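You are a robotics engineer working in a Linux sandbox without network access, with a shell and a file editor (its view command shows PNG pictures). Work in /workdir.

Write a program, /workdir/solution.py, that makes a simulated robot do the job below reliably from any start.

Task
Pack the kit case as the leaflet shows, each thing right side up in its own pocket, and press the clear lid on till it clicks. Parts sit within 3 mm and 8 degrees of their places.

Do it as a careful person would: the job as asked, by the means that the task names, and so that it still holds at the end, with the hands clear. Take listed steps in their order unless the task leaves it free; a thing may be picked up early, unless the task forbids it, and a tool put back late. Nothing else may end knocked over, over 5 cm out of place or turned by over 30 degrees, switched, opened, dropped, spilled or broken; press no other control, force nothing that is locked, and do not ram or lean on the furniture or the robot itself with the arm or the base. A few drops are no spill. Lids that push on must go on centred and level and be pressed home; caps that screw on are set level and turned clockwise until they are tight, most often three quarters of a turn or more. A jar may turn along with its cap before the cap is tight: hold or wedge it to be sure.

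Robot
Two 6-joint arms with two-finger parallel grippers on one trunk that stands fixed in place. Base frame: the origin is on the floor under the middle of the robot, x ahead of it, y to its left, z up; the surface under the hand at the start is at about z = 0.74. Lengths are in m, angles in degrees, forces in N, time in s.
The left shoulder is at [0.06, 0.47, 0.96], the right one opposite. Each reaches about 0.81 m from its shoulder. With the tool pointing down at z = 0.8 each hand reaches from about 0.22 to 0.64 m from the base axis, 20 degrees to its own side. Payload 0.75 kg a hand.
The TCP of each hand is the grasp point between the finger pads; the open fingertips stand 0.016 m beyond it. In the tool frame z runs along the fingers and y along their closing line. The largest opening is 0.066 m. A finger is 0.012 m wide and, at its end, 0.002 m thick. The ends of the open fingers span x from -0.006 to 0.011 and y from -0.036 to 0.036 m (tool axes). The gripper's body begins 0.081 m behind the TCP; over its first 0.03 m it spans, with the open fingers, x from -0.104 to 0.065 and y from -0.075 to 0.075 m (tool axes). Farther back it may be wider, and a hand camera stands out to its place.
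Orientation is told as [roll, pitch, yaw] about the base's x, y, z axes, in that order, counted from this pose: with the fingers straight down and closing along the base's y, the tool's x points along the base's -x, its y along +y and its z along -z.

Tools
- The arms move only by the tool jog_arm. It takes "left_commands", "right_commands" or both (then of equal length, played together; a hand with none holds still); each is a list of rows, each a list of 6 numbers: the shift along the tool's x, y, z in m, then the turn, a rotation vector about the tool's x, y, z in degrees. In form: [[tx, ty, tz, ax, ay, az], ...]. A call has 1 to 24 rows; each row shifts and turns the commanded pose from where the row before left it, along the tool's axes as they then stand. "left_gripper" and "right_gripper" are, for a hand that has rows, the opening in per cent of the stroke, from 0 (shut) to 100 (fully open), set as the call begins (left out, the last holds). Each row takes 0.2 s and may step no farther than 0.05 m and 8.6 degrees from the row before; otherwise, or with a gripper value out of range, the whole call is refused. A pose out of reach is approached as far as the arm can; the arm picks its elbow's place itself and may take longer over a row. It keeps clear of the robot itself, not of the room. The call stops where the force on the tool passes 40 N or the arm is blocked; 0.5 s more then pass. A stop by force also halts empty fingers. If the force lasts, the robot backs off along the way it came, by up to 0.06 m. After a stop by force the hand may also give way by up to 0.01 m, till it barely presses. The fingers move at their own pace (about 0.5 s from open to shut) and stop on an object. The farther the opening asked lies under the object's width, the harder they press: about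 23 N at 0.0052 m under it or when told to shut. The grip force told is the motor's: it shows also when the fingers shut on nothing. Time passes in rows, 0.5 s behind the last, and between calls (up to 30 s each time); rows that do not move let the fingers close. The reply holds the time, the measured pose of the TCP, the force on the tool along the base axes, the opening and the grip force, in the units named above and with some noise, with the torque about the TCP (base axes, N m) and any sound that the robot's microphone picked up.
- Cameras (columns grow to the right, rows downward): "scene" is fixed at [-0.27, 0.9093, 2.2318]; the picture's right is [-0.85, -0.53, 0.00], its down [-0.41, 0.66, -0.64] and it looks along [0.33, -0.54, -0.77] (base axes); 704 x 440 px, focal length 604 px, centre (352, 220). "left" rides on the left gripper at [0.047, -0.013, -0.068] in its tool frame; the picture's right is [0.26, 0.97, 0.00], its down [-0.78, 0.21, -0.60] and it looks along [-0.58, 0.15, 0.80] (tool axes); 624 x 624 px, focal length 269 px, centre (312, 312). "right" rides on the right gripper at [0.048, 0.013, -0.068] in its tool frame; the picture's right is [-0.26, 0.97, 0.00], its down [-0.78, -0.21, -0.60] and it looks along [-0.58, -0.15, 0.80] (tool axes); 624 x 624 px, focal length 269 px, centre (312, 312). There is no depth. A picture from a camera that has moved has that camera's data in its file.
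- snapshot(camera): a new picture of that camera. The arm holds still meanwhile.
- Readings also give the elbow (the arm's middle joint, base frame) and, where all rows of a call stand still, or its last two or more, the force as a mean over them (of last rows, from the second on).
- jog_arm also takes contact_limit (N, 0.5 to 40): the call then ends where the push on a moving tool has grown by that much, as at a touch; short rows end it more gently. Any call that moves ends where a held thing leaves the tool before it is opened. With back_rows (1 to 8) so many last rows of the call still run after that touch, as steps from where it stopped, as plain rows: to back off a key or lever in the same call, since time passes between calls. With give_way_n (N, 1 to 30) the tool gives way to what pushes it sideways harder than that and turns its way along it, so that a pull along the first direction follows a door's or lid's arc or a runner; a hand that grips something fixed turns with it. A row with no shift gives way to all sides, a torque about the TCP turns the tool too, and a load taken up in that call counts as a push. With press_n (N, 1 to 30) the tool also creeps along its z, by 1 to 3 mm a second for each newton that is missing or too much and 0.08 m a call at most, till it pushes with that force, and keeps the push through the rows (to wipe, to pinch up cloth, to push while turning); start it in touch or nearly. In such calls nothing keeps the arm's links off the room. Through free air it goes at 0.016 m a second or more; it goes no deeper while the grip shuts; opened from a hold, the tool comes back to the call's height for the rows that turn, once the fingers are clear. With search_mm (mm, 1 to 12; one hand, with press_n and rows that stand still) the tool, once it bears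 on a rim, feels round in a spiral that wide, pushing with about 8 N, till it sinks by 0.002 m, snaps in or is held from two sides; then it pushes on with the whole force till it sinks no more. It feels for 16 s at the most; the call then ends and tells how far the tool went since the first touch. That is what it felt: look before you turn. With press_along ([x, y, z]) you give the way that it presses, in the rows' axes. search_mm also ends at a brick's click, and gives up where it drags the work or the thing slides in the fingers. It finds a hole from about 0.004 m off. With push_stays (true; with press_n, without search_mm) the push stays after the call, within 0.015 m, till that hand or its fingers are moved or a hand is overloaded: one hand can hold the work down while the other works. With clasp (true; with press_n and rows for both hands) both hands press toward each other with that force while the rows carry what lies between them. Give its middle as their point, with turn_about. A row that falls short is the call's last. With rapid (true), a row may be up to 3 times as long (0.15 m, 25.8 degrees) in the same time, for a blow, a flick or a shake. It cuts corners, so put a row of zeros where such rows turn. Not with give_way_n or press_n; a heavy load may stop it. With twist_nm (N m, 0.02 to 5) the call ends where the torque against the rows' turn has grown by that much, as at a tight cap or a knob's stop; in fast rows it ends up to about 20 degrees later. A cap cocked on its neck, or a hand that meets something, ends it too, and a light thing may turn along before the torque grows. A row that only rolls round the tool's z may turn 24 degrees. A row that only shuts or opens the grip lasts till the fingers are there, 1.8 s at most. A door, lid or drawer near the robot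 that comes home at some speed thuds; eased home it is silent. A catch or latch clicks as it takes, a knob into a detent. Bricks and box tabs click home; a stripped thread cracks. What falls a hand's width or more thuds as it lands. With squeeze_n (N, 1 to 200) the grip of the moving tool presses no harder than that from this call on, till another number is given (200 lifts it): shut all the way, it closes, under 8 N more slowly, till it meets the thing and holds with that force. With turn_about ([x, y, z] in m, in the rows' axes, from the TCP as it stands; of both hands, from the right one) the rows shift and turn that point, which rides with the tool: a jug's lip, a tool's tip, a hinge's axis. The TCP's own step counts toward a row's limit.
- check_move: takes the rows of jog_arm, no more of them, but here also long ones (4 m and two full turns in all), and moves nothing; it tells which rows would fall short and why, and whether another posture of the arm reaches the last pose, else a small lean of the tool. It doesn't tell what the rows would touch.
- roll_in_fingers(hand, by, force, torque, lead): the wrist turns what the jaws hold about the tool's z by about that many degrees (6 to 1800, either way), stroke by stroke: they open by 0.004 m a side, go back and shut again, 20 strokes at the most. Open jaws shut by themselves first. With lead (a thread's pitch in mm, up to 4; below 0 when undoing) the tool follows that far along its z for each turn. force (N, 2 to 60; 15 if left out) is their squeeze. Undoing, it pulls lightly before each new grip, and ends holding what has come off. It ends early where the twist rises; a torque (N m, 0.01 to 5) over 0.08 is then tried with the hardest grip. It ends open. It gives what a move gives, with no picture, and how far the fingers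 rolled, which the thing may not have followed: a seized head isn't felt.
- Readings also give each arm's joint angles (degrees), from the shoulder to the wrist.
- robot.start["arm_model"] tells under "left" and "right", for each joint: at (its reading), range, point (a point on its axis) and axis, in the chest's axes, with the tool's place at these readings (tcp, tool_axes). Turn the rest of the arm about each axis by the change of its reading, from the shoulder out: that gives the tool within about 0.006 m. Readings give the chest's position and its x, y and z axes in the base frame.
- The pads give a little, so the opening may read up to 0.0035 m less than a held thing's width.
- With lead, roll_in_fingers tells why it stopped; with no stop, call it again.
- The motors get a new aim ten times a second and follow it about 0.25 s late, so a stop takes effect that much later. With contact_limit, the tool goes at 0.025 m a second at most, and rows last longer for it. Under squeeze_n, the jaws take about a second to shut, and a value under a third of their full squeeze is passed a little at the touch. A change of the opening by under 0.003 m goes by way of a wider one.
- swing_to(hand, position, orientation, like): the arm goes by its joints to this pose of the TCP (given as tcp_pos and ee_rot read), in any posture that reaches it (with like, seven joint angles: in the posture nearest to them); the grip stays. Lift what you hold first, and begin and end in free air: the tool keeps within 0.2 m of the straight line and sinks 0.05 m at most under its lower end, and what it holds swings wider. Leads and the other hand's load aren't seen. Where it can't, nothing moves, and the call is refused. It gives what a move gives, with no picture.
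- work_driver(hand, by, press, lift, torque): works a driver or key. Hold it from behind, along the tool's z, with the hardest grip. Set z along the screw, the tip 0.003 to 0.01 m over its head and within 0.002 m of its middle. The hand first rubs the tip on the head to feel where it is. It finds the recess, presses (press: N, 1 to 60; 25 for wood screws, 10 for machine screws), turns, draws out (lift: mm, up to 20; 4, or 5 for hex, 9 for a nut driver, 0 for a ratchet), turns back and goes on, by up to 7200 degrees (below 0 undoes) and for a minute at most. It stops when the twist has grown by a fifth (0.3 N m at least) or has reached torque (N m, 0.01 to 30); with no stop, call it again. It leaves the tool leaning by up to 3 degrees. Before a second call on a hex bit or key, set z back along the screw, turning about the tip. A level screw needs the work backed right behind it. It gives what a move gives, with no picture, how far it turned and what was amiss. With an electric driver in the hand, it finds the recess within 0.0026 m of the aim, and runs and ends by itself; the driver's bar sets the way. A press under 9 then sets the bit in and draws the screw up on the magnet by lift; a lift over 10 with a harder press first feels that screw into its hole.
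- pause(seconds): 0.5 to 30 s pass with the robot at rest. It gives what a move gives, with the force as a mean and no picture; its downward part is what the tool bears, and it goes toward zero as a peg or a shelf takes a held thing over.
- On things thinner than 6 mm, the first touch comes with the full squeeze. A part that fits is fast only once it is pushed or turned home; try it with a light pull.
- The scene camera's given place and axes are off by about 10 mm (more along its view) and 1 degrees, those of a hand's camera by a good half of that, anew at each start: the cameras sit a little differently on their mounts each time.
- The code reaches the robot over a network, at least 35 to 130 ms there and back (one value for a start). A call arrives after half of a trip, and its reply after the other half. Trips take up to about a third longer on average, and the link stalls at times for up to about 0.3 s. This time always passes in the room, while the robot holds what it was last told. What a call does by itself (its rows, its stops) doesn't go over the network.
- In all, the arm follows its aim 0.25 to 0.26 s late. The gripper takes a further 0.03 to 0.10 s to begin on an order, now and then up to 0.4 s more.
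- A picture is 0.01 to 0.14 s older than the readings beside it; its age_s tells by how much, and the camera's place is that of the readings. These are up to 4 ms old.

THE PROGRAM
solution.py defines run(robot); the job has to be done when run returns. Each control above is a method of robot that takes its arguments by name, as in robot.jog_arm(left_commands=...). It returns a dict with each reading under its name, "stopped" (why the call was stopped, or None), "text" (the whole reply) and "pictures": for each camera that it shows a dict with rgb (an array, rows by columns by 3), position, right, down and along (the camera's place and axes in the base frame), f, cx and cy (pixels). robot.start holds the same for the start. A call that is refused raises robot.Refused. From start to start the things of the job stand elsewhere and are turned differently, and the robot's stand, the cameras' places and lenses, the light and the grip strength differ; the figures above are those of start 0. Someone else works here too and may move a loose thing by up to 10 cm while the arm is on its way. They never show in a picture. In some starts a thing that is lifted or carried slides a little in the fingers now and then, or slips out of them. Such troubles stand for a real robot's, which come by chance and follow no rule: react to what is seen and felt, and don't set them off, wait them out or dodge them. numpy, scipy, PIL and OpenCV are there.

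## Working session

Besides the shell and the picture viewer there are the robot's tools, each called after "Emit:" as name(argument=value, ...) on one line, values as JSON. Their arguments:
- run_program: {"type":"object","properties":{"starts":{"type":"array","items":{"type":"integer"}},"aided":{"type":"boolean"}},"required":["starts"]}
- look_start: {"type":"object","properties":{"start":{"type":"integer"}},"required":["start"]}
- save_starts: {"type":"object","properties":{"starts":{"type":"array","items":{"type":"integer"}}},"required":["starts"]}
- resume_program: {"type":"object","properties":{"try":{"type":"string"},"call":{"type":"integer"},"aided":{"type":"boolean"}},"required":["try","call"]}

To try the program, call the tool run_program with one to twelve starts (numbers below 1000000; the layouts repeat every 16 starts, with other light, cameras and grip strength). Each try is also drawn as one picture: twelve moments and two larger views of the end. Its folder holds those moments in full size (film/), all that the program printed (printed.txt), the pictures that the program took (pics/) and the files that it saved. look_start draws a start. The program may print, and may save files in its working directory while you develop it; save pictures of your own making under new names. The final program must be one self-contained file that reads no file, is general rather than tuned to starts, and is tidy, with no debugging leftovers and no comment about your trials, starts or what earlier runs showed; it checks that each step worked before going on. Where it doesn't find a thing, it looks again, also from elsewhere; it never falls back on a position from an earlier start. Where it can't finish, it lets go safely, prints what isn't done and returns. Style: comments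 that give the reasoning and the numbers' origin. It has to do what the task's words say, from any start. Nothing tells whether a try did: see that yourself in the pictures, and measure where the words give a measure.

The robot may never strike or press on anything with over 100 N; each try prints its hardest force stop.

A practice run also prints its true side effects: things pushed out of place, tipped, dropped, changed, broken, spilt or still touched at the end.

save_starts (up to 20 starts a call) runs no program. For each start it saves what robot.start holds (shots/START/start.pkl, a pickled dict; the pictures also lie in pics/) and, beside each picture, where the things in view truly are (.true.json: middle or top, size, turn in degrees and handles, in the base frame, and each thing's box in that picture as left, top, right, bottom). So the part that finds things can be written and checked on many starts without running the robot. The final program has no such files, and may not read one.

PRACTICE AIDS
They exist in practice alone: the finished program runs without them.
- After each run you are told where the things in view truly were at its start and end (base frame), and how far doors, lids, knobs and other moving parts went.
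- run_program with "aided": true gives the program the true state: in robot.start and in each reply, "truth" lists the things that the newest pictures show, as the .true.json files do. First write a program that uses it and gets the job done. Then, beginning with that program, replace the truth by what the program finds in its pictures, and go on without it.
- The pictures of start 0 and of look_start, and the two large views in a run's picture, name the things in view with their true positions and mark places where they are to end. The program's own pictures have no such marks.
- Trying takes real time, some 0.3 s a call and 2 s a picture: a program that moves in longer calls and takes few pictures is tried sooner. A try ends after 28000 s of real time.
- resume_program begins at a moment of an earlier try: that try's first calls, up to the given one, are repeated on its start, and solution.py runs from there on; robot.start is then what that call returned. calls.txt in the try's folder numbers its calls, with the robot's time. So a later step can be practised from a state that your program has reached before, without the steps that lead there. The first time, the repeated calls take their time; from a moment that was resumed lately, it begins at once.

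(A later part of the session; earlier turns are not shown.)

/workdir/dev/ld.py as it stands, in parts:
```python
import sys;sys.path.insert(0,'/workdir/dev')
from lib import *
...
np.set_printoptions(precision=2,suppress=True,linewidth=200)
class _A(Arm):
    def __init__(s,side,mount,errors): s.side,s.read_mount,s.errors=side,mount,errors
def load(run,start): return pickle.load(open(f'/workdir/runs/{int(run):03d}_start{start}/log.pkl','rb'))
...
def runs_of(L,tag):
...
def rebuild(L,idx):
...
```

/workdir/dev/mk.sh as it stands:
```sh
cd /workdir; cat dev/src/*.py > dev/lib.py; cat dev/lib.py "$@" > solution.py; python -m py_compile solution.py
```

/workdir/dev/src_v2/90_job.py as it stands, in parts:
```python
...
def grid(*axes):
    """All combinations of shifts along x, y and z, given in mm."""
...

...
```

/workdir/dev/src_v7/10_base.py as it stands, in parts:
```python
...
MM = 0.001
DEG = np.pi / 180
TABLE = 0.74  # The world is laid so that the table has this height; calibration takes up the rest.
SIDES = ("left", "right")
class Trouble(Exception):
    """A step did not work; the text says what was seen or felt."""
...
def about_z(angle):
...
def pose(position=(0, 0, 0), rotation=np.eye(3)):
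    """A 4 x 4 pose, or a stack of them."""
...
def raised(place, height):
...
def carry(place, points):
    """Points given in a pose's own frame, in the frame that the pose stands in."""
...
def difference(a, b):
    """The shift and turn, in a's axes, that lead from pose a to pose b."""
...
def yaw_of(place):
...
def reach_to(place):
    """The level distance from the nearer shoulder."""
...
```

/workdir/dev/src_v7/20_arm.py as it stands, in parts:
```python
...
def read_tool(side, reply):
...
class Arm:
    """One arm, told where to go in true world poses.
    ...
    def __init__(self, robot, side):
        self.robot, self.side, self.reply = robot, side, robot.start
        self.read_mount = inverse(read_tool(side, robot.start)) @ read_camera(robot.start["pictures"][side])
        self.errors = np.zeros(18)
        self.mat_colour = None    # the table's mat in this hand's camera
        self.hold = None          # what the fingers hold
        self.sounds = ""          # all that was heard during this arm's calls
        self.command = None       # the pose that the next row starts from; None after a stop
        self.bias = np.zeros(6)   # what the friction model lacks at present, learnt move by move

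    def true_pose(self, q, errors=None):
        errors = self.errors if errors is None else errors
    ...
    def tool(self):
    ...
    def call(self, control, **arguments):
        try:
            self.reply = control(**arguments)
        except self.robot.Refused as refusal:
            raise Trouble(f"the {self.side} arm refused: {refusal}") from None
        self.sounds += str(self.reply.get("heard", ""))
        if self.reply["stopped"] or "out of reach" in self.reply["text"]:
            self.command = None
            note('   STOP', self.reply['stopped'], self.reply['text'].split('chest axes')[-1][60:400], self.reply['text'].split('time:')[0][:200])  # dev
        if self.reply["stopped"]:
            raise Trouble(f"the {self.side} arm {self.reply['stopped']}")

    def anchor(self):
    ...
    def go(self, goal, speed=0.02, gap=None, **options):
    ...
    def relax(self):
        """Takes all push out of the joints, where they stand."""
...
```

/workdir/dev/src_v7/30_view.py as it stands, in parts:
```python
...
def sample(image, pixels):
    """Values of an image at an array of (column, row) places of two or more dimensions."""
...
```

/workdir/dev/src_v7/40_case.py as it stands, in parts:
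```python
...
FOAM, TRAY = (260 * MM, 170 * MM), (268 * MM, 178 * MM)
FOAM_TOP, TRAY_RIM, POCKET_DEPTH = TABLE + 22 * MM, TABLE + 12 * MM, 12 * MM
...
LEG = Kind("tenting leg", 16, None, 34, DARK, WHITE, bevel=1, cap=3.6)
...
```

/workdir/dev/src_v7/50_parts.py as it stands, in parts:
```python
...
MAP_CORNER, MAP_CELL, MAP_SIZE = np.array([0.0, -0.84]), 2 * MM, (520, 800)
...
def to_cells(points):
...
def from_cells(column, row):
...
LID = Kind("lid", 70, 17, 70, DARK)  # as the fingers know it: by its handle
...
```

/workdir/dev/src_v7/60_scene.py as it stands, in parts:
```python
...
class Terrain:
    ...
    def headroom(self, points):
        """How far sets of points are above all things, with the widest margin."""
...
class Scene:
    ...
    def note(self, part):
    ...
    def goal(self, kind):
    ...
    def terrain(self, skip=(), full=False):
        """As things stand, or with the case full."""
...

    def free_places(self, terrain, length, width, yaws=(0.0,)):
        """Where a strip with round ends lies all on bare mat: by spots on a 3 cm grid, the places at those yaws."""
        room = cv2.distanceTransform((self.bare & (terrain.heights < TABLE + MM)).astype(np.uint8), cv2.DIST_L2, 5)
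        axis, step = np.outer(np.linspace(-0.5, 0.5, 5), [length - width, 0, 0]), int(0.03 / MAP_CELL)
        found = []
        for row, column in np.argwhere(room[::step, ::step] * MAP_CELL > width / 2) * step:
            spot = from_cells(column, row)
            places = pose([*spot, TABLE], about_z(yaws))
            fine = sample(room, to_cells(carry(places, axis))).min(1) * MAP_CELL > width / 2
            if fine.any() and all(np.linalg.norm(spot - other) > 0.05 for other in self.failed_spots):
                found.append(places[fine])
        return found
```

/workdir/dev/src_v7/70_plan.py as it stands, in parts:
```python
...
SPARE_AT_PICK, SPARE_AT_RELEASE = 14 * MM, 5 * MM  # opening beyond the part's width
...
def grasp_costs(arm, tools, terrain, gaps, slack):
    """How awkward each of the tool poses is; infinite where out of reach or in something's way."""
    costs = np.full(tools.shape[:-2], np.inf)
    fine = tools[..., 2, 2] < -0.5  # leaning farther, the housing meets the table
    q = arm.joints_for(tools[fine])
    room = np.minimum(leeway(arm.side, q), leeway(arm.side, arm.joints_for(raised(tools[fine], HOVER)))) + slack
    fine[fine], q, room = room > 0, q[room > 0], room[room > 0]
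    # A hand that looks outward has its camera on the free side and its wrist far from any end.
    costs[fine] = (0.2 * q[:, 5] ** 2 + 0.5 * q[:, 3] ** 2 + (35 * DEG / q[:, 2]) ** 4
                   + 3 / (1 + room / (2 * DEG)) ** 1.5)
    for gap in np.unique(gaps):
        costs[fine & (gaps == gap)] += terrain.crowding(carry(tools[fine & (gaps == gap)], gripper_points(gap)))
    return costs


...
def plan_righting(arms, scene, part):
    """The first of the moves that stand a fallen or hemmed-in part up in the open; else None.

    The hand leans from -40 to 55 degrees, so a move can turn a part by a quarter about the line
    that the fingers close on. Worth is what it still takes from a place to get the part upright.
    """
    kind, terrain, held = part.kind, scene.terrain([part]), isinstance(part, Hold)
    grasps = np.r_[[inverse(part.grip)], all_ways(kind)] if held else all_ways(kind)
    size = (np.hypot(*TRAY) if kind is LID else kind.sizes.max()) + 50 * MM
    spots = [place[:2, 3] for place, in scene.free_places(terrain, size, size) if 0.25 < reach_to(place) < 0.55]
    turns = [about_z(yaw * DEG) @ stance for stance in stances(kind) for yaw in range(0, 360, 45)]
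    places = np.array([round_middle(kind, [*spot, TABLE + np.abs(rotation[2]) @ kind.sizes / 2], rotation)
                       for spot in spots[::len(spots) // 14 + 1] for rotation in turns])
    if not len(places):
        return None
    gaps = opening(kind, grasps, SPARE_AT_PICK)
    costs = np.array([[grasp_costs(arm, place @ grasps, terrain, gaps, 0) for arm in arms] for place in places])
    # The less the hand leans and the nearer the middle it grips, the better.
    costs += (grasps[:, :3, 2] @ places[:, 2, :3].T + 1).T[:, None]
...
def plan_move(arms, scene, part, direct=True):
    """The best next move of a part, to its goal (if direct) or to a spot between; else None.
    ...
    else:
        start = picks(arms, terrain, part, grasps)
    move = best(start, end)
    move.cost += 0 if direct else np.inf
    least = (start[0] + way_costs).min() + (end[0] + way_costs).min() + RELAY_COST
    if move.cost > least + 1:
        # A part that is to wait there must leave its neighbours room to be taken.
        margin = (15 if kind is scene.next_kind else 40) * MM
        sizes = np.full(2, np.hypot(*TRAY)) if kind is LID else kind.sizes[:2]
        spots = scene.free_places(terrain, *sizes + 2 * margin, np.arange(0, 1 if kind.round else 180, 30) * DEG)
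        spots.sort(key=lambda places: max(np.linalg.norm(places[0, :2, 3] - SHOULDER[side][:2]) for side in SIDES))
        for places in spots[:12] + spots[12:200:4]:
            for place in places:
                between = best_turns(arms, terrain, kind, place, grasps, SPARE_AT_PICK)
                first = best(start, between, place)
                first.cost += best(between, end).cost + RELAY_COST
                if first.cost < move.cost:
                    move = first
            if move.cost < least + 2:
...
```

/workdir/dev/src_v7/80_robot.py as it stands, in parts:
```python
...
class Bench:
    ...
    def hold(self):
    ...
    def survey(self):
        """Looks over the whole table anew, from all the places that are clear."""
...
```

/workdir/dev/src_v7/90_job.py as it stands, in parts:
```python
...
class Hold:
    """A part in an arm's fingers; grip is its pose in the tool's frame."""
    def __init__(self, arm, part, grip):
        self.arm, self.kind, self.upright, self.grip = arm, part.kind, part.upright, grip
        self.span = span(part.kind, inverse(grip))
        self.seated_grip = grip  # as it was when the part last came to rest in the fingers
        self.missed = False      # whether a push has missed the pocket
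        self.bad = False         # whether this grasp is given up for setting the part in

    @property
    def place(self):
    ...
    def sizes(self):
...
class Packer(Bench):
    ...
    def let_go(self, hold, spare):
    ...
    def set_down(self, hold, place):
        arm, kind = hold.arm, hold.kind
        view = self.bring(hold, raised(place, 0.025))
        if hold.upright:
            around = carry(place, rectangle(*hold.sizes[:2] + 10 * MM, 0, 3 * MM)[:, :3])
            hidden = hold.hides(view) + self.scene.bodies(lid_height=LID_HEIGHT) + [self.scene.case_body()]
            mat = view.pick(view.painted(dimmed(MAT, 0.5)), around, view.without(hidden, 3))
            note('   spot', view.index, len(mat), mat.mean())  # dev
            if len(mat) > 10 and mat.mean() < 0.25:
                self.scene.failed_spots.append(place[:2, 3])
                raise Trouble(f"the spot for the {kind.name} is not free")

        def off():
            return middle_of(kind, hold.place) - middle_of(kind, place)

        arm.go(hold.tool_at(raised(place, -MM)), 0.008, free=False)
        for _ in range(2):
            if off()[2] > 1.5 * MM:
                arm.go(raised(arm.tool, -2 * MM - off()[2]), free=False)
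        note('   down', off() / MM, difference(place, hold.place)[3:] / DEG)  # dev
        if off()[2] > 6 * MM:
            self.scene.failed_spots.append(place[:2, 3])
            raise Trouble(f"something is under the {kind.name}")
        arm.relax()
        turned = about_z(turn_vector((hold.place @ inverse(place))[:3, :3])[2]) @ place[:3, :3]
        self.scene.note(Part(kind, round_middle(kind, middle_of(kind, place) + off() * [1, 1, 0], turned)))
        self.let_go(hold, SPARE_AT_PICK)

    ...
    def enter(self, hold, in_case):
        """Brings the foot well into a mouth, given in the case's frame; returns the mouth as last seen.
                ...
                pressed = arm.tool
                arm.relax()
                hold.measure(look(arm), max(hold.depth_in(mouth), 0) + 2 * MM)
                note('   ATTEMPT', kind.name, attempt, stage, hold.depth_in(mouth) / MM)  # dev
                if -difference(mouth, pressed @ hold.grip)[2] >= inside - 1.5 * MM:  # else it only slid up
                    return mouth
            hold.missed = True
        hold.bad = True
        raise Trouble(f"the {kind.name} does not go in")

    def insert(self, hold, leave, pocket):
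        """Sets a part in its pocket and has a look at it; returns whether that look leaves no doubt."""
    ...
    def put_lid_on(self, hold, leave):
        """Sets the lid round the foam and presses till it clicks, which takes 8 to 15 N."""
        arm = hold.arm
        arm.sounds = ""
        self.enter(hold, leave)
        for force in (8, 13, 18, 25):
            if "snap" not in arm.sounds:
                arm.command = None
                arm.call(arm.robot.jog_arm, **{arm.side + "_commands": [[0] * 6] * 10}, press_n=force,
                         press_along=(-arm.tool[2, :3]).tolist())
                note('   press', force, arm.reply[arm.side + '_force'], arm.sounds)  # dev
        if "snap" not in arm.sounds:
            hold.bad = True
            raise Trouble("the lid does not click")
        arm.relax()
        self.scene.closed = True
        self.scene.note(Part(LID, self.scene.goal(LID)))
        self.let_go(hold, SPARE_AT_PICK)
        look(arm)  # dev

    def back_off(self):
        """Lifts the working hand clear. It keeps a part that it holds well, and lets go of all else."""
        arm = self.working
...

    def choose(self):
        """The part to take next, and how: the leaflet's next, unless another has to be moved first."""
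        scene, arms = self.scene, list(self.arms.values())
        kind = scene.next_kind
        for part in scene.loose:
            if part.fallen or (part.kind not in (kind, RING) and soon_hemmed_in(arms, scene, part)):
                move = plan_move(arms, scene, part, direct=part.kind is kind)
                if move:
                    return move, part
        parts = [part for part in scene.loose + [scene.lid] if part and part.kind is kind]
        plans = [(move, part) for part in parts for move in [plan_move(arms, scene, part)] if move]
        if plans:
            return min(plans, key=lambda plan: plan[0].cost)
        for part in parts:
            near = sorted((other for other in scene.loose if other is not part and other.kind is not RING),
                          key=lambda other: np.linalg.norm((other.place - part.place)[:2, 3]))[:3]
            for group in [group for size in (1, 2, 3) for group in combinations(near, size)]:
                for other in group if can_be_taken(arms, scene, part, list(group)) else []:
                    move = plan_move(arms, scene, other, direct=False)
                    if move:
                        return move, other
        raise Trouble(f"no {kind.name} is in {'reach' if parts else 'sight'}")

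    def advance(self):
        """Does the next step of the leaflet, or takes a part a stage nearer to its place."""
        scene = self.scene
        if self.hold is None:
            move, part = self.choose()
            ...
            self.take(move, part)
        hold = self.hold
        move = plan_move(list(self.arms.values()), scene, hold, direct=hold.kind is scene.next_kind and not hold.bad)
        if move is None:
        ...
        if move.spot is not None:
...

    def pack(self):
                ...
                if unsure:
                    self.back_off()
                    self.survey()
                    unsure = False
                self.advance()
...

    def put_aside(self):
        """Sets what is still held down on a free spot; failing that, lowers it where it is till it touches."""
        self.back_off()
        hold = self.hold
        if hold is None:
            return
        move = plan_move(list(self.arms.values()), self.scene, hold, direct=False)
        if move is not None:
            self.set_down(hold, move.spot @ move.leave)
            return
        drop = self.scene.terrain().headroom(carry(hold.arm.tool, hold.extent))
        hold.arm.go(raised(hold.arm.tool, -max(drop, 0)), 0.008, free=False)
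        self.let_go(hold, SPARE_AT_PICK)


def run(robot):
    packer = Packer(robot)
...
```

```bash
cd /workdir && cat > /tmp/ed.py <<'E'
import sys;sys.path.insert(0,'/workdir/dev');from ed import *
sub('20_arm.py','''        self.bias = np.zeros(6)   # what the friction model lacks at present, learnt move by move
''','''        self.bias = np.zeros(6)   # what the friction model lacks at present, learnt move by move
        self.stretch = 35 * DEG   # an elbow that is straighter than this is awkward
''')
sub('20_arm.py','''        if self.reply["stopped"]:
            raise Trouble(f"the {self.side} arm {self.reply['stopped']}")
''','''        if "force" in (self.reply["stopped"] or ""):
            # Far out, the joints' friction alone reads as up to 40 N: so try another grasp, with more bend.
            self.stretch += 5 * DEG
            if self.hold:
                self.hold.bad = True
        if self.reply["stopped"]:
            raise Trouble(f"the {self.side} arm {self.reply['stopped']}")
''')
sub('70_plan.py','(35 * DEG / q[:, 2]) ** 4','(arm.stretch / q[:, 2]) ** 4')
between('90_job.py','''        arm.sounds = ""
        self.enter(hold, leave)''','''        arm.relax()
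        self.scene.closed = True''','''        arm.sounds = ""
        try:
            self.enter(hold, leave)
            for force in (8, 13, 18, 25):
                if "snap" not in arm.sounds:
                    arm.command = None
                    arm.call(arm.robot.jog_arm, **{arm.side + "_commands": [[0] * 6] * 10}, press_n=force,
                             press_along=(-arm.tool[2, :3]).tolist())
                    note('   press', force, arm.reply[arm.side + '_force'], arm.sounds)  # dev
        except Trouble:
            if "snap" not in arm.sounds:
                raise
            # A stop may have backed the hand off, with the shut case hanging from it.
            note('   AFTER CLICK', difference(self.scene.goal(LID), hold.place)[:3] / MM)  # dev
            arm.go(raised(arm.tool, min(TRAY_RIM - hold.place[2, 3], 0)), 0.008, free=False)
        if "snap" not in arm.sounds:
            hold.bad = True
            raise Trouble("the lid does not click")
''')
E
cat dev/ed.py; python /tmp/ed.py; grep -n -A32 "def put_lid_on" dev/src/90_job.py; sed -i 's/^class _A(Arm):/class _A(Arm):\n    stretch=35*DEG/' dev/ld.py
```

```text
import os;os.chdir('/workdir/dev/src')
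def sub(f,a,b,n=1):
    s=open(f).read(); assert s.count(a)>=1,(f,a); assert n!=1 or s.count(a)==1,(f,a,s.count(a)); open(f,'w').write(s.replace(a,b))
def between(f,a,b,new):
    s=open(f).read(); i=s.index(a); j=s.index(b,i) if b else len(s); open(f,'w').write(s[:i]+new+s[j:])
316:    def put_lid_on(self, hold, leave):
317-        """Sets the lid round the foam and presses till it clicks, which takes 8 to 15 N."""
318-        arm = hold.arm
319-        arm.sounds = ""
320-        try:
321-            self.enter(hold, leave)
322-            for force in (8, 13, 18, 25):
323-                if "snap" not in arm.sounds:
324-                    arm.command = None
325-                    arm.call(arm.robot.jog_arm, **{arm.side + "_commands": [[0] * 6] * 10}, press_n=force,
326-                             press_along=(-arm.tool[2, :3]).tolist())
327-                    note('   press', force, arm.reply[arm.side + '_force'], arm.sounds)  # dev
328-        except Trouble:
329-            if "snap" not in arm.sounds:
330-                raise
331-            # A stop may have backed the hand off, with the shut case hanging from it.
332-            note('   AFTER CLICK', difference(self.scene.goal(LID), hold.place)[:3] / MM)  # dev
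333-            arm.go(raised(arm.tool, min(TRAY_RIM - hold.place[2, 3], 0)), 0.008, free=False)
334-        if "snap" not in arm.sounds:
335-            hold.bad = True
336-            raise Trouble("the lid does not click")
337-        arm.relax()
338-        self.scene.closed = True
339-        self.scene.note(Part(LID, self.scene.goal(LID)))
340-        self.let_go(hold, SPARE_AT_PICK)
341-        look(arm)  # dev
342-
343-    def back_off(self):
344-        """Lifts the working hand clear. It keeps a part that it holds well, and lets go of all else."""
345-        arm = self.working
346-        if arm is not None:
347-            arm.relax()
348-            if arm.hold:
```

```bash
cd /workdir && cat > dev/e15.py <<'E'


# pretend force stops: in the first two sinkings of a leg, at the first lid press, and right after the lid's click
_call = Arm.call
_left = {'leg': 2, 'before': 1, 'after': 1}
def _c(self, control, **a):
    who = sys._getframe(3).f_code.co_name
    def stopping(**k):
        r = control(**k)
        if 'press_n' in k and 'snap' in str(r.get('heard')) and _left['after']: _left['after'] -= 1
        elif 'press_n' in k and 'snap' not in str(r.get('heard')) and _left['before']: _left['before'] -= 1
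        elif who == 'sink' and self.hold.kind is LEG and _left['leg']: _left['leg'] -= 1
        else: return r
        up = read_tool(self.side, r)[2, :3] * 0.02
        q = self.robot.jog_arm(**{self.side + '_commands': [list(up) + [0, 0, 0]] * 2})
        return dict(q, heard=r.get('heard', ''), stopped='stopped: the force on the tool passed its limit (pretended)')
    _call(self, stopping, **a)
Arm.call = _c
E
sh dev/mk.sh dev/rec.py dev/e15.py dev/e8.py
```

```text
(no output)
```

Emit:
run_program(starts=[1010,1005], aided=true)

```text
start 1010: the program ran to its end; ended at 1041 s after 727 calls; force stops 0; side effects: kc lid on the floor; picture: runs/037_start1010/film.png
truly, at the start (base frame, m): kit case middle [0.488, -0.063, 0.751], turned -173.0 degrees; red switch box middle [0.445, -0.419, 0.751], turned -95.0 degrees; brown switch box middle [0.387, -0.508, 0.751], turned 109.0 degrees; blue switch box middle [0.456, -0.225, 0.751], turned -84.0 degrees; white controller pack middle [0.436, -0.341, 0.751], turned 59.0 degrees; white controller pack middle [0.359, -0.283, 0.751], turned -32.0 degrees; purple ball middle [0.617, 0.292, 0.757], turned -141.0 degrees; black ball seat middle [0.687, 0.348, 0.751], turned 38.0 degrees; cable tin middle [0.473, 0.373, 0.752], turned 159.0 degrees; tenting leg middle [0.422, 0.086, 0.757], turned 9.0 degrees; tenting leg middle [0.398, 0.172, 0.757], turned 144.0 degrees; tenting leg middle [0.573, 0.115, 0.757], turned -107.0 degrees; tenting leg middle [0.324, 0.346, 0.757], turned 23.0 degrees; brass knob middle [0.473, 0.26, 0.751], turned -163.0 degrees; brass knob middle [0.544, 0.285, 0.751], turned 27.0 degrees; screw vial middle [0.555, 0.22, 0.76], turned -91.0 degrees
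truly, at the end (base frame, m): kit case middle [0.49, -0.061, 0.751], turned -173.0 degrees; red switch box middle [0.581, -0.11, 0.761], turned -173.0 degrees; brown switch box middle [0.498, -0.12, 0.761], turned -173.0 degrees; blue switch box middle [0.414, -0.13, 0.761], turned -173.0 degrees; white controller pack middle [0.387, -0.074, 0.761], turned -172.0 degrees; white controller pack middle [0.428, -0.068, 0.761], turned 7.0 degrees; purple ball middle [0.591, -0.05, 0.767], turned 136.0 degrees; black ball seat middle [0.542, -0.054, 0.761], turned -44.0 degrees; cable tin middle [0.484, -0.062, 0.762], turned -163.0 degrees; tenting leg middle [0.562, 0.008, 0.767], turned -27.0 degrees; tenting leg middle [0.534, 0.005, 0.767], turned -162.0 degrees; tenting leg middle [0.59, 0.011, 0.767], turned -99.0 degrees; tenting leg middle [0.506, 0.001, 0.767], turned 100.0 degrees; brass knob middle [0.444, -0.006, 0.761], turned -130.0 degrees; brass knob middle [0.476, -0.003, 0.761], turned -4.0 degrees; screw vial middle [0.412, -0.011, 0.77], turned -94.0 degrees
Taking stock again, because the right arm stopped: the force on the tool passed its limit (pretended).
Taking stock again, because there is no place in reach for the lid.
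Taking stock again, because there is no place in reach for the lid.
Taking stock again, because there is no place in reach for the lid.
Taking stock again, because the right arm stopped in row 16 (right hand): the held thing left the tool; the commanded pose is now the measured one.
Taking stock again, because no lid is in sight.
exception no lid is in sight

start 1005: the program ran to its end; ended at 1265 s after 891 calls; force stops 0; side effects: kc lid is still touched; picture: runs/037_start1005/film.png
truly, at the start (base frame, m): kit case middle [0.468, -0.12, 0.751], turned -90.0 degrees; red switch box middle [0.388, -0.305, 0.751], turned 88.0 degrees; brown switch box middle [0.309, -0.56, 0.751], turned -112.0 degrees; blue switch box middle [0.618, -0.189, 0.751], turned -65.0 degrees; white controller pack middle [0.367, -0.457, 0.751], turned 96.0 degrees; white controller pack middle [0.384, -0.525, 0.751], turned 110.0 degrees; purple ball middle [0.71, 0.279, 0.757], turned 137.0 degrees; black ball seat middle [0.454, 0.239, 0.751], turned -178.0 degrees; cable tin middle [0.332, 0.13, 0.752], turned 67.0 degrees; tenting leg middle [0.383, 0.046, 0.757], turned 49.0 degrees; tenting leg middle [0.624, 0.113, 0.757], turned 148.0 degrees; tenting leg middle [0.32, 0.247, 0.757], turned -128.0 degrees; tenting leg middle [0.602, 0.056, 0.757], turned 162.0 degrees; brass knob middle [0.522, 0.077, 0.751], turned -15.0 degrees; brass knob middle [0.627, -0.021, 0.751], turned 114.0 degrees; screw vial middle [0.292, 0.033, 0.76], turned 67.0 degrees
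truly, at the end (base frame, m): kit case middle [0.463, -0.125, 0.751], turned -90.0 degrees; red switch box middle [0.524, -0.041, 0.761], turned -90.0 degrees; brown switch box middle [0.523, -0.126, 0.761], turned -90.0 degrees; blue switch box middle [0.523, -0.21, 0.761], turned -90.0 degrees; white controller pack middle [0.462, -0.186, 0.761], turned 90.0 degrees; white controller pack middle [0.463, -0.229, 0.761], turned 89.0 degrees; purple ball middle [0.463, -0.023, 0.767], turned 85.0 degrees; black ball seat middle [0.463, -0.073, 0.761], turned 100.0 degrees; cable tin middle [0.462, -0.131, 0.762], turned 37.0 degrees; tenting leg middle [0.404, -0.016, 0.767], turned 32.0 degrees; tenting leg middle [0.403, -0.072, 0.767], turned 89.0 degrees; tenting leg middle [0.404, -0.044, 0.767], turned 162.0 degrees; tenting leg middle [0.403, -0.101, 0.767], turned 111.0 degrees; brass knob middle [0.403, -0.164, 0.761], turned -25.0 degrees; brass knob middle [0.403, -0.132, 0.761], turned -135.0 degrees; screw vial middle [0.402, -0.195, 0.77], turned 118.0 degrees
Taking stock again, because the controller pack is not as it was.
Taking stock again, because the tenting leg does not go in.
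Taking stock again, because the right arm stopped: the force on the tool passed its limit (pretended).
Taking stock again, because there is no place in reach for the lid.
Taking stock again, because there is no place in reach for the lid.
Taking stock again, because there is no place in reach for the lid.
Taking stock again, because there is no place in reach for the lid.
Taking stock again, because there is no place in reach for the lid.
exception there is no place in reach for the lid
```

```bash
cd /workdir && python dev/sum.py 37 | cut -c1-150; n=$(grep -n "does not go in" runs/037_start1005/notes.txt | head -1 | cut -d: -f1); sed -n "$((n-72)),$((n+22))p" runs/037_start1005/notes.txt | grep -v "^   line\|bear [012]" | cut -c1-130; grep -n "^TRAY\|^LID_HEIGHT\|^LID " dev/src/*.py
```

```text
1005 L13 FAILED att . 00 02 01 00 00 00 00 01 00 01 00 00 01 00 03 01 | chk 0.78 slid 4 relay 3 press []
      141 TROUBLE the controller pack is not as it was
      354 TROUBLE the tenting leg does not go in
      356 pocket tenting leg False 0.08 0.20 0.19 0.46 [1.3 -0.3 -1.3]
      357 stock [('tenting leg', 1)]
      462 STOP stopped: the force on the tool passed its limit (pretended) , 1.0]]
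      463 TROUBLE the right arm stopped: the force on the tool passed its limit (pretended)
      465 stock [('lid', 1)]
      466 TROUBLE there is no place in reach for the lid
      468 stock [('lid', 1)]
      469 TROUBLE there is no place in reach for the lid
      471 stock [('lid', 1)]
      472 TROUBLE there is no place in reach for the lid
      474 stock [('lid', 1)]
      475 TROUBLE there is no place in reach for the lid
      477 stock [('lid', 1)]
      478 TROUBLE there is no place in reach for the lid
      480 stock [('lid', 1)]
      481 TROUBLE there is no place in reach for the lid
1010 L2 FAILED att 00 00 00 01 . 00 00 00 02 00 02 00 01 00 01 00 . | chk 0.85 slid 1 relay 2 press []
      372 STOP stopped: the force on the tool passed its limit (pretended)
      373 TROUBLE the right arm stopped: the force on the tool passed its limit (pretended)
      375 stock [('lid', 1)]
      376 TROUBLE there is no place in reach for the lid
      378 stock [('lid', 1)]
      379 TROUBLE there is no place in reach for the lid
      381 stock [('lid', 1)]
      382 TROUBLE there is no place in reach for the lid
      383 STOP stopped in row 16 (right hand): the held thing left the tool; the commanded pose is now the measured one d in row 16 (right hand): the 
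      384 STOP stopped in row 16 (right hand): the held thing left the tool; the commanded pose is now the measured one time: 891.9
      394 TROUBLE the right arm stopped in row 16 (right hand): the held thing left the tool; the commanded pose is now the measured one
      396 stock [('lid', 1)]
      398 TROUBLE no lid is in sight
      400 stock [('lid', 1)]
      402 TROUBLE no lid is in sight
   sight 170 116 0.73 [-0.2 0.2 0.3] [0.0 -0.0 -0.0]
   off [-0.2 -0.7 0.9] held 171 45 0.69 [-0.5 0.8 0.5] [0.3 0.2 -0.0] gap 14.60
   move 0.51 False J [-54.3 52.6 59.2 -1.7 55.5 -6.0]
   hand 172 45 0.46 [0.0 0.1 0.1 0.0] | 0.47 [-0.2 0.0 0.3 0.2] gap 14.60
   case 172 136 0.92 [-1.1 -0.5 0.8] [-0.2 0.3 0.0]
   hand 173 24 0.81 [0.0 -0.0 -0.0 0.1] | 0.81 [0.2 -0.0 -0.2 0.2] gap 14.60
   case 173 181 0.93 [-0.0 -0.0 1.0] [-0.1 0.4 0.0]
   sink [-0.6 -0.4 -2.4] [2.7, -1.8, -0.3] inside 6.00
   bear 3 [1.5 0.1 -3.7] [-9.9, 15.4, 12.0]
   hand 174 46 0.34 [0.2 0.1 0.1 0.4] | 0.49 [-3.0 -0.0 1.4 4.3] gap 14.60
   case 174 120 0.94 [-0.0 0.1 0.5] [-0.2 0.2 -0.0]
   hand 175 23 0.66 [0.2 0.1 0.1 0.3] | 0.85 [-0.6 0.0 -0.1 2.4] gap 14.60
   case 175 152 0.94 [-0.0 -0.0 0.6] [-0.2 0.1 -0.0]
   sink [0.3 1.0 -2.2] [-2.8, 4.0, -0.2] inside 6.00
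   bear 3 [1.6 0.4 -3.2] [-9.7, 13.8, 11.2]
   hand 176 45 0.21 [0.3 -0.0 0.3 0.3] | 0.37 [-2.9 -0.0 1.0 6.3] gap 14.60
   case 176 137 0.94 [0.1 0.1 0.6] [-0.2 0.2 0.0]
   hand 177 23 0.51 [0.3 -0.0 0.3 0.3] | 0.80 [-0.1 0.0 -0.9 4.2] gap 14.60
   SLID
   case 177 169 0.92 [-0.0 -0.0 0.8] [-0.2 0.1 -0.0]
   sink [2.3 -0.2 -0.8] [-8.7, 14.0, -0.9] inside 6.00
   bear 3 [3.3 0.6 -4.7] [-3.4, 6.2, 12.2]
   hand 178 46 0.15 [0.1 0.0 0.1 0.1] | 0.28 [-9.1 0.0 2.6 19.2] gap 14.60
   case 178 155 0.93 [0.1 -0.0 0.6] [-0.2 0.1 -0.0]
   hand 179 24 0.52 [0.1 0.1 0.2 0.1] | 0.72 [-0.3 0.0 -0.5 3.0] gap 14.60
   case 179 189 0.91 [-0.0 -0.0 0.8] [-0.1 0.0 0.0]
   sink [-1.8 0.0 -1.1] [-8.4, 11.2, -1.3] inside 6.00
   bear 3 [-1.3 0.3 -3.7] [3.2, -4.0, 14.1]
   hand 180 46 0.18 [0.2 0.1 0.2 0.2] | 0.36 [5.0 -0.0 4.4 -11.6] gap 14.60
   case 180 171 0.94 [-0.2 -0.0 0.3] [-0.2 0.3 0.0]
   hand 181 24 0.55 [0.1 0.1 0.2 0.1] | 0.70 [-0.3 0.0 -0.4 3.1] gap 14.60
   case 181 209 0.89 [-0.0 -0.0 0.6] [-0.1 0.1 -0.0]
   sink [0.4 2.5 -1.3] [3.6, -2.4, -0.9] inside 6.00
   bear 3 [0.7 1.8 -3.9] [-10.1, 14.0, 11.8]
   hand 182 46 0.19 [0.3 0.2 0.3 0.3] | 0.38 [-5.7 -0.0 2.7 6.7] gap 14.60
   case 182 163 0.94 [0.3 -0.1 0.5] [-0.2 0.2 -0.0]
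   hand 183 24 0.57 [0.1 0.0 0.2 0.1] | 0.84 [-0.3 0.0 -0.6 3.4] gap 14.60
   SLID
   case 183 200 0.93 [-0.0 -0.0 0.6] [-0.2 0.1 -0.0]
   sink [-0.6 -2.3 -3.5] [-5.7, 9.6, -2.0] inside 6.00
   bear 3 [1.2 -1.5 -4.6] [-4.9, 7.8, 12.6]
TROUBLE the tenting leg does not go in 
find_case 575 0.74
   pocket tenting leg False 0.08 0.20 0.19 0.46 [1.3 -0.3 -1.3]
   stock [('tenting leg', 1)]
   move 3.99 [300.0 0.0] J [-60.8 38.2 91.5 -12.9 31.4 26.1]
   hand 200 46 0.48 [0.1 0.0 0.3 0.1] | 0.90 [-4.6 -0.2 2.6 3.5] gap 14.60
   SLID
   spot 200 23 1.00
   down [0.7 0.2 0.3] [0.0 -0.1 0.1]
tenting leg right tilt -5 lean 0 cost 0.66  [300.8 0.2] t 810.20
   sight 201 54 0.69 [0.3 -0.6 0.9] [-0.0 -0.0 0.0]
   sight 202 114 0.71 [0.1 0.2 -0.6] [-0.0 -0.0 -0.0]
   off [-0.2 -0.4 0.4] held 203 39 0.61 [0.8 -0.4 0.3] [-0.4 0.0 -0.0] gap 14.60
   move 0.40 False J [52.1 54.4 55.8 1.2 65.9 2.8]
   hand 204 39 0.71 [-0.1 0.0 0.1 0.1] | 0.72 [-0.2 0.0 0.2 0.0] gap 14.60
   case 204 149 0.93 [0.5 -0.2 0.1] [-0.0 0.0 -0.0]
   hand 205 17 0.86 [0.0 0.0 0.1 -0.1] | 0.87 [0.1 0.0 0.2 -0.3] gap 14.60
   case 205 277 0.94 [-0.2 0.0 0.5] [0.1 0.2 0.1]
   sink [-0.4 -0.3 -1.2] [3.8, 5.8, 0.7] inside 6.00
   hand 206 15 0.98 [0.1 0.0 0.1 -0.1] | 0.99 [0.3 0.0 0.1 -0.4] gap 14.60
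   ATTEMPT tenting leg 0 0 6.34
dev/src/50_parts.py:224:LID = Kind("lid", 70, 17, 70, DARK)  # as the fingers know it: by its handle
```

```bash
cd /workdir && cat > /tmp/ed.py <<'E'
import sys;sys.path.insert(0,'/workdir/dev');from ed import *
between('60_scene.py','    def free_places(',None,'''    def free_places(self, terrain, core, margin, yaws=(0.0,)):
        """Where a rectangle, with a margin all round, lies on bare mat: by spots on a 3 cm grid, the places."""
        room = cv2.distanceTransform((self.bare & (terrain.heights < TABLE + MM)).astype(np.uint8), cv2.DIST_L2, 5)
        points = grid(*(np.linspace(-0.5, 0.5, int(size / margin) + 3) * size / MM for size in core), 0)
        step, found = int(0.03 / MAP_CELL), []
        for row, column in np.argwhere(room[::step, ::step] * MAP_CELL > min(core) / 2 + margin) * step:
            spot = from_cells(column, row)
            places = pose([*spot, TABLE], about_z(yaws))
            fine = sample(room, to_cells(carry(places, points))).min(1) * MAP_CELL > margin
            if fine.any() and all(np.linalg.norm(spot - other) > 0.05 for other in self.failed_spots):
                found.append(places[fine])
        return found
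''')
sub('70_plan.py','''    size = (np.hypot(*TRAY) if kind is LID else kind.sizes.max()) + 50 * MM
    spots = [place[:2, 3] for place, in scene.free_places(terrain, size, size) if 0.25 < reach_to(place) < 0.55]
''','''    free = scene.free_places(terrain, (0, 0), kind.sizes.max() / 2 + 25 * MM)
    spots = [place[:2, 3] for place, in free if 0.25 < reach_to(place) < 0.55]
''')
sub('70_plan.py','''        sizes = np.full(2, np.hypot(*TRAY)) if kind is LID else kind.sizes[:2]
        spots = scene.free_places(terrain, *sizes + 2 * margin, np.arange(0, 1 if kind.round else 180, 30) * DEG)
''','''        room = (TRAY, margin) if kind is LID else ((kind.length - kind.width, 0), kind.width / 2 + margin)
        spots = scene.free_places(terrain, *room, np.arange(0, 1 if kind.round else 180, 30) * DEG)
''')
sub('20_arm.py','''            # Far out, the joints' friction alone reads as up to 40 N: so try another grasp, with more bend.
            self.stretch += 5 * DEG
            if self.hold:
                self.hold.bad = True
''','''            self.stretch += 5 * DEG  # far out, the joints' friction alone reads as up to 40 N
''')
f='90_job.py'
sub(f,'''        self.bad = False         # whether this grasp is given up for setting the part in
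''','')
sub(f,'''        hold.bad = True
        raise Trouble(f"the {kind.name} does not go in")''','''        raise Trouble(f"the {kind.name} does not go in")''')
sub(f,'''            hold.bad = True
            raise Trouble("the lid does not click")''','''            raise Trouble("the lid does not click")''')
sub(f,'direct=hold.kind is scene.next_kind and not hold.bad)','direct=hold.kind is scene.next_kind)')
sub(f,'''    def choose(self):''','''    def park(self):
        """Sets what is held down on a free spot, if there is one."""
        move = self.hold and plan_move(list(self.arms.values()), self.scene, self.hold, direct=False)
        if move:
            note('   park', move.cost, move.spot[:2, 3] / MM)  # dev
            self.set_down(self.hold, move.spot @ move.leave)

    def recover(self):
        """Takes stock, with an empty hand if it can: a new grasp is a better one, and nothing falls on the way."""
        self.back_off()
        try:
            self.park()
        except Trouble:
            self.back_off()
        self.survey()

    def choose(self):''')
sub(f,'''                    self.back_off()
                    self.survey()
                    unsure = False''','''                    self.recover()
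                    unsure = False''')
between(f,'    def put_aside(self):','def run(robot)','''    def put_aside(self):
        """Parks what is still held; failing that, lowers it where it is till it touches."""
        self.back_off()
        self.park()
        if self.hold:
            arm = self.hold.arm
            drop = self.scene.terrain().headroom(carry(arm.tool, self.hold.extent))
            arm.go(raised(arm.tool, -max(drop, 0)), 0.008, free=False)
            self.let_go(self.hold, SPARE_AT_PICK)


''')
E
python /tmp/ed.py; grep -n "TRAY\b.*=\|LID_HEIGHT.*=" dev/src/[45]*.py | head -3; grep -n "free_places\|\.bad" dev/src/*.py dev/t5[5-9].py; sh dev/mk.sh; cat > dev/t66.py <<'E'
import sys;sys.path.insert(0,'/workdir/dev')
from ld import *
for f in sorted(glob.glob('/workdir/runs/0[23]*_start*/log.pkl'))[-30:]:
    L=pickle.load(open(f,'rb'))
    held=[i for i,d in enumerate(L['views']) if d['state'] and d['state'].get('hold',[0])[0]=='lid']
    if not held: continue
    sv=[r for r in runs_of(L,'survey') if r[-1]<held[0]]
    if not sv: continue
    sc,arms,V=rebuild(L,sv[-1])
    if sc.lid is None: print(f,'no lid');continue
    at=sc.lid.place;d=L['views'][held[0]];arm=arms[SIDES.index(d['side'])]
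    h=Hold(arm,sc.lid,d['state']['hold'][1]);sc.lid=None;t=time.time()
    m=plan_move(arms,sc,h,direct=False)
    print(f.split('/')[3],d['side'],at[:2,3],len(sc.free_places(sc.terrain(),TRAY,.015,np.arange(0,180,30)*DEG)),m and (round(m.cost,1),m.spot[:2,3],round(yaw_of(m.spot)/DEG)),round(time.time()-t,1),flush=True)
E
python dev/t66.py
```

```text
dev/src/40_case.py:7:FOAM, TRAY = (260 * MM, 170 * MM), (268 * MM, 178 * MM)
dev/src/50_parts.py:221:LID_WALL, LID_HEIGHT = 3.2 * MM, 47.6 * MM
dev/src/60_scene.py:233:    def free_places(self, terrain, core, margin, yaws=(0.0,)):
dev/src/70_plan.py:165:    free = scene.free_places(terrain, (0, 0), kind.sizes.max() / 2 + 25 * MM)
dev/src/70_plan.py:226:        spots = scene.free_places(terrain, *room, np.arange(0, 1 if kind.round else 180, 30) * DEG)
027_start58 right [ 0.53 -0.41] 83 (np.float64(3.4), array([ 0.36, -0.36]), 0) 0.1
028_start64 right [ 0.51 -0.42] 38 (np.float64(3.5), array([ 0.36, -0.33]), 0) 0.1
028_start65 right [ 0.62 -0.31] 64 (np.float64(4.9), array([ 0.36, -0.24]), 0) 0.0
028_start66 right [ 0.58 -0.38] 31 (np.float64(4.6), array([ 0.42, -0.33]), 90) 0.1
028_start67 right [ 0.62 -0.37] 38 (np.float64(3.5), array([ 0.48, -0.33]), 0) 0.1
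028_start68 right [ 0.62 -0.45] 65 (np.float64(3.8), array([ 0.36, -0.3 ]), 0) 0.1
028_start69 right [ 0.6  -0.49] 39 (np.float64(3.4), array([ 0.42, -0.39]), 0) 0.1
028_start70 right [ 0.61 -0.43] 47 (np.float64(3.8), array([ 0.42, -0.33]), 0) 0.0
028_start75 right [ 0.46 -0.45] 110 (np.float64(3.6), array([ 0.36, -0.3 ]), 0) 0.1
029_start71 right [ 0.51 -0.4 ] 70 (np.float64(3.6), array([ 0.36, -0.3 ]), 0) 0.1
/workdir/runs/029_start72/log.pkl no lid
029_start73 right [ 0.59 -0.37] 44 (np.float64(4.9), array([ 0.39, -0.24]), 0) 0.0
/workdir/runs/029_start74/log.pkl no lid
/workdir/runs/030_start76/log.pkl no lid
/workdir/runs/030_start77/log.pkl no lid
/workdir/runs/030_start79/log.pkl no lid
033_start100 right [ 0.62 -0.45] 59 (np.float64(3.8), array([ 0.36, -0.3 ]), 0) 0.1
033_start103 right [ 0.57 -0.46] 68 (np.float64(3.5), array([ 0.39, -0.33]), 0) 0.0
033_start96 right [ 0.51 -0.42] 35 (np.float64(3.5), array([ 0.36, -0.33]), 0) 0.1
033_start99 right [ 0.62 -0.37] 42 (np.float64(3.5), array([ 0.48, -0.36]), 0) 0.1
035_start1010 right [ 0.58 -0.38] 38 (np.float64(4.0), array([ 0.45, -0.27]), 0) 0.1
037_start1005 right [ 0.58 -0.48] 54 (np.float64(3.5), array([ 0.45, -0.39]), 0) 0.0
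037_start1010 right [ 0.58 -0.38] 32 (np.float64(4.6), array([ 0.42, -0.33]), 90) 0.1
```

```bash
cd /workdir && for r in 029_start72 029_start74 030_start76 030_start77 030_start79; do echo $r; grep -n "^lid\|TROUBLE\|stock \[(\|DROP" runs/$r/notes.txt | cut -c1-110 | head -6; done; sed -i "s/who = sys._getframe(3).f_code.co_name/who = [f.name for f in traceback.extract_stack()]/; s/who == 'sink'/'sink' in who/" dev/e15.py; sh dev/mk.sh dev/rec.py dev/e15.py dev/e8.py
```

```text
029_start72
230:DROP knob [493.1 280.6 807.9] 21.09
231:TROUBLE dropped on purpose 
234:   stock [('knob', 1)]
283:DROP knob [437.7 275.2 828.9] 34.67
284:TROUBLE dropped on purpose 
394:lid right tilt -10 lean 0 cost 1.40  [594.1 -363.8] t 986.20
029_start74
163:TROUBLE the controller pack does not seem to sit in its pocket 
167:TROUBLE no controller pack is in reach 
172:TROUBLE no controller pack is in reach 
175:   stock [('controller pack', 1)]
259:DROP knob [356.6 -16.1 817.0] 39.83
260:TROUBLE dropped on purpose 
030_start76
225:DROP knob [388.4 190.2 812.6] 33.74
226:TROUBLE dropped on purpose 
229:   stock [('knob', 1)]
275:DROP knob [494.3 -78.2 831.4] 40.36
276:TROUBLE dropped on purpose 
279:   stock [('knob', 1)]
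030_start77
237:DROP knob [390.5 -100.7 822.3] 28.17
238:TROUBLE dropped on purpose 
241:   stock [('knob', 1)]
289:DROP knob [518.5 85.9 805.9] 22.70
290:TROUBLE dropped on purpose 
292:   stock [('knob', 1)]
030_start79
230:DROP knob [390.7 142.4 810.6] 32.99
231:TROUBLE dropped on purpose 
260:DROP knob [360.2 -54.1 828.1] 24.80
261:TROUBLE dropped on purpose 
264:   stock [('knob', 1)]
370:lid right tilt 0 lean 0 cost 0.66  [556.7 -435.7] t 877.30
```

Emit:
run_program(starts=[1010,1005], aided=true)

```text
start 1010: the program ran to its end; ended at 1008 s after 711 calls; force stops 0; side effects: none; picture: runs/038_start1010/film.png
truly, at the start (base frame, m): kit case middle [0.488, -0.063, 0.751], turned -173.0 degrees; red switch box middle [0.445, -0.419, 0.751], turned -95.0 degrees; brown switch box middle [0.387, -0.508, 0.751], turned 109.0 degrees; blue switch box middle [0.456, -0.225, 0.751], turned -84.0 degrees; white controller pack middle [0.436, -0.341, 0.751], turned 59.0 degrees; white controller pack middle [0.359, -0.283, 0.751], turned -32.0 degrees; purple ball middle [0.617, 0.292, 0.757], turned -141.0 degrees; black ball seat middle [0.687, 0.348, 0.751], turned 38.0 degrees; cable tin middle [0.473, 0.373, 0.752], turned 159.0 degrees; tenting leg middle [0.422, 0.086, 0.757], turned 9.0 degrees; tenting leg middle [0.398, 0.172, 0.757], turned 144.0 degrees; tenting leg middle [0.573, 0.115, 0.757], turned -107.0 degrees; tenting leg middle [0.324, 0.346, 0.757], turned 23.0 degrees; brass knob middle [0.473, 0.26, 0.751], turned -163.0 degrees; brass knob middle [0.544, 0.285, 0.751], turned 27.0 degrees; screw vial middle [0.555, 0.22, 0.76], turned -91.0 degrees
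truly, at the end (base frame, m): kit case middle [0.481, -0.068, 0.751], turned -172.0 degrees; red switch box middle [0.573, -0.116, 0.761], turned -172.0 degrees; brown switch box middle [0.489, -0.129, 0.761], turned -172.0 degrees; blue switch box middle [0.405, -0.14, 0.761], turned -172.0 degrees; white controller pack middle [0.379, -0.083, 0.761], turned -172.0 degrees; white controller pack middle [0.42, -0.077, 0.761], turned 8.0 degrees; purple ball middle [0.582, -0.055, 0.767], turned 137.0 degrees; black ball seat middle [0.533, -0.061, 0.761], turned -53.0 degrees; cable tin middle [0.476, -0.07, 0.762], turned -162.0 degrees; tenting leg middle [0.552, 0.002, 0.767], turned -14.0 degrees; tenting leg middle [0.525, -0.002, 0.767], turned -160.0 degrees; tenting leg middle [0.58, 0.006, 0.767], turned -99.0 degrees; tenting leg middle [0.496, -0.006, 0.767], turned -150.0 degrees; brass knob middle [0.434, -0.014, 0.761], turned -137.0 degrees; brass knob middle [0.466, -0.011, 0.761], turned 5.0 degrees; screw vial middle [0.402, -0.019, 0.77], turned -93.0 degrees
Taking stock again, because the left arm stopped: the force on the tool passed its limit (pretended).
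Taking stock again, because the left arm stopped: the force on the tool passed its limit (pretended).
Taking stock again, because the right arm stopped: the force on the tool passed its limit (pretended).

start 1005: the program ran to its end; ended at 977 s after 684 calls; force stops 0; side effects: none; picture: runs/038_start1005/film.png
truly, at the start (base frame, m): kit case middle [0.468, -0.12, 0.751], turned -90.0 degrees; red switch box middle [0.388, -0.305, 0.751], turned 88.0 degrees; brown switch box middle [0.309, -0.56, 0.751], turned -112.0 degrees; blue switch box middle [0.618, -0.189, 0.751], turned -65.0 degrees; white controller pack middle [0.367, -0.457, 0.751], turned 96.0 degrees; white controller pack middle [0.384, -0.525, 0.751], turned 110.0 degrees; purple ball middle [0.71, 0.279, 0.757], turned 137.0 degrees; black ball seat middle [0.454, 0.239, 0.751], turned -178.0 degrees; cable tin middle [0.332, 0.13, 0.752], turned 67.0 degrees; tenting leg middle [0.383, 0.046, 0.757], turned 49.0 degrees; tenting leg middle [0.624, 0.113, 0.757], turned 148.0 degrees; tenting leg middle [0.32, 0.247, 0.757], turned -128.0 degrees; tenting leg middle [0.602, 0.056, 0.757], turned 162.0 degrees; brass knob middle [0.522, 0.077, 0.751], turned -15.0 degrees; brass knob middle [0.627, -0.021, 0.751], turned 114.0 degrees; screw vial middle [0.292, 0.033, 0.76], turned 67.0 degrees
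truly, at the end (base frame, m): kit case middle [0.465, -0.123, 0.751], turned -91.0 degrees; red switch box middle [0.526, -0.038, 0.761], turned -91.0 degrees; brown switch box middle [0.525, -0.124, 0.761], turned -91.0 degrees; blue switch box middle [0.524, -0.209, 0.761], turned 89.0 degrees; white controller pack middle [0.465, -0.184, 0.761], turned 89.0 degrees; white controller pack middle [0.464, -0.227, 0.761], turned 89.0 degrees; purple ball middle [0.467, -0.021, 0.767], turned 107.0 degrees; black ball seat middle [0.465, -0.071, 0.761], turned 99.0 degrees; cable tin middle [0.465, -0.128, 0.762], turned 37.0 degrees; tenting leg middle [0.405, -0.043, 0.767], turned 51.0 degrees; tenting leg middle [0.405, -0.07, 0.767], turned 89.0 degrees; tenting leg middle [0.406, -0.015, 0.767], turned -138.0 degrees; tenting leg middle [0.405, -0.098, 0.767], turned 112.0 degrees; brass knob middle [0.405, -0.13, 0.761], turned -45.0 degrees; brass knob middle [0.406, -0.162, 0.761], turned 172.0 degrees; screw vial middle [0.404, -0.193, 0.77], turned 107.0 degrees
Taking stock again, because the knob is not as it was.
Taking stock again, because the left arm stopped: the force on the tool passed its limit (pretended).
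Taking stock again, because the right arm stopped: the force on the tool passed its limit (pretended).
```

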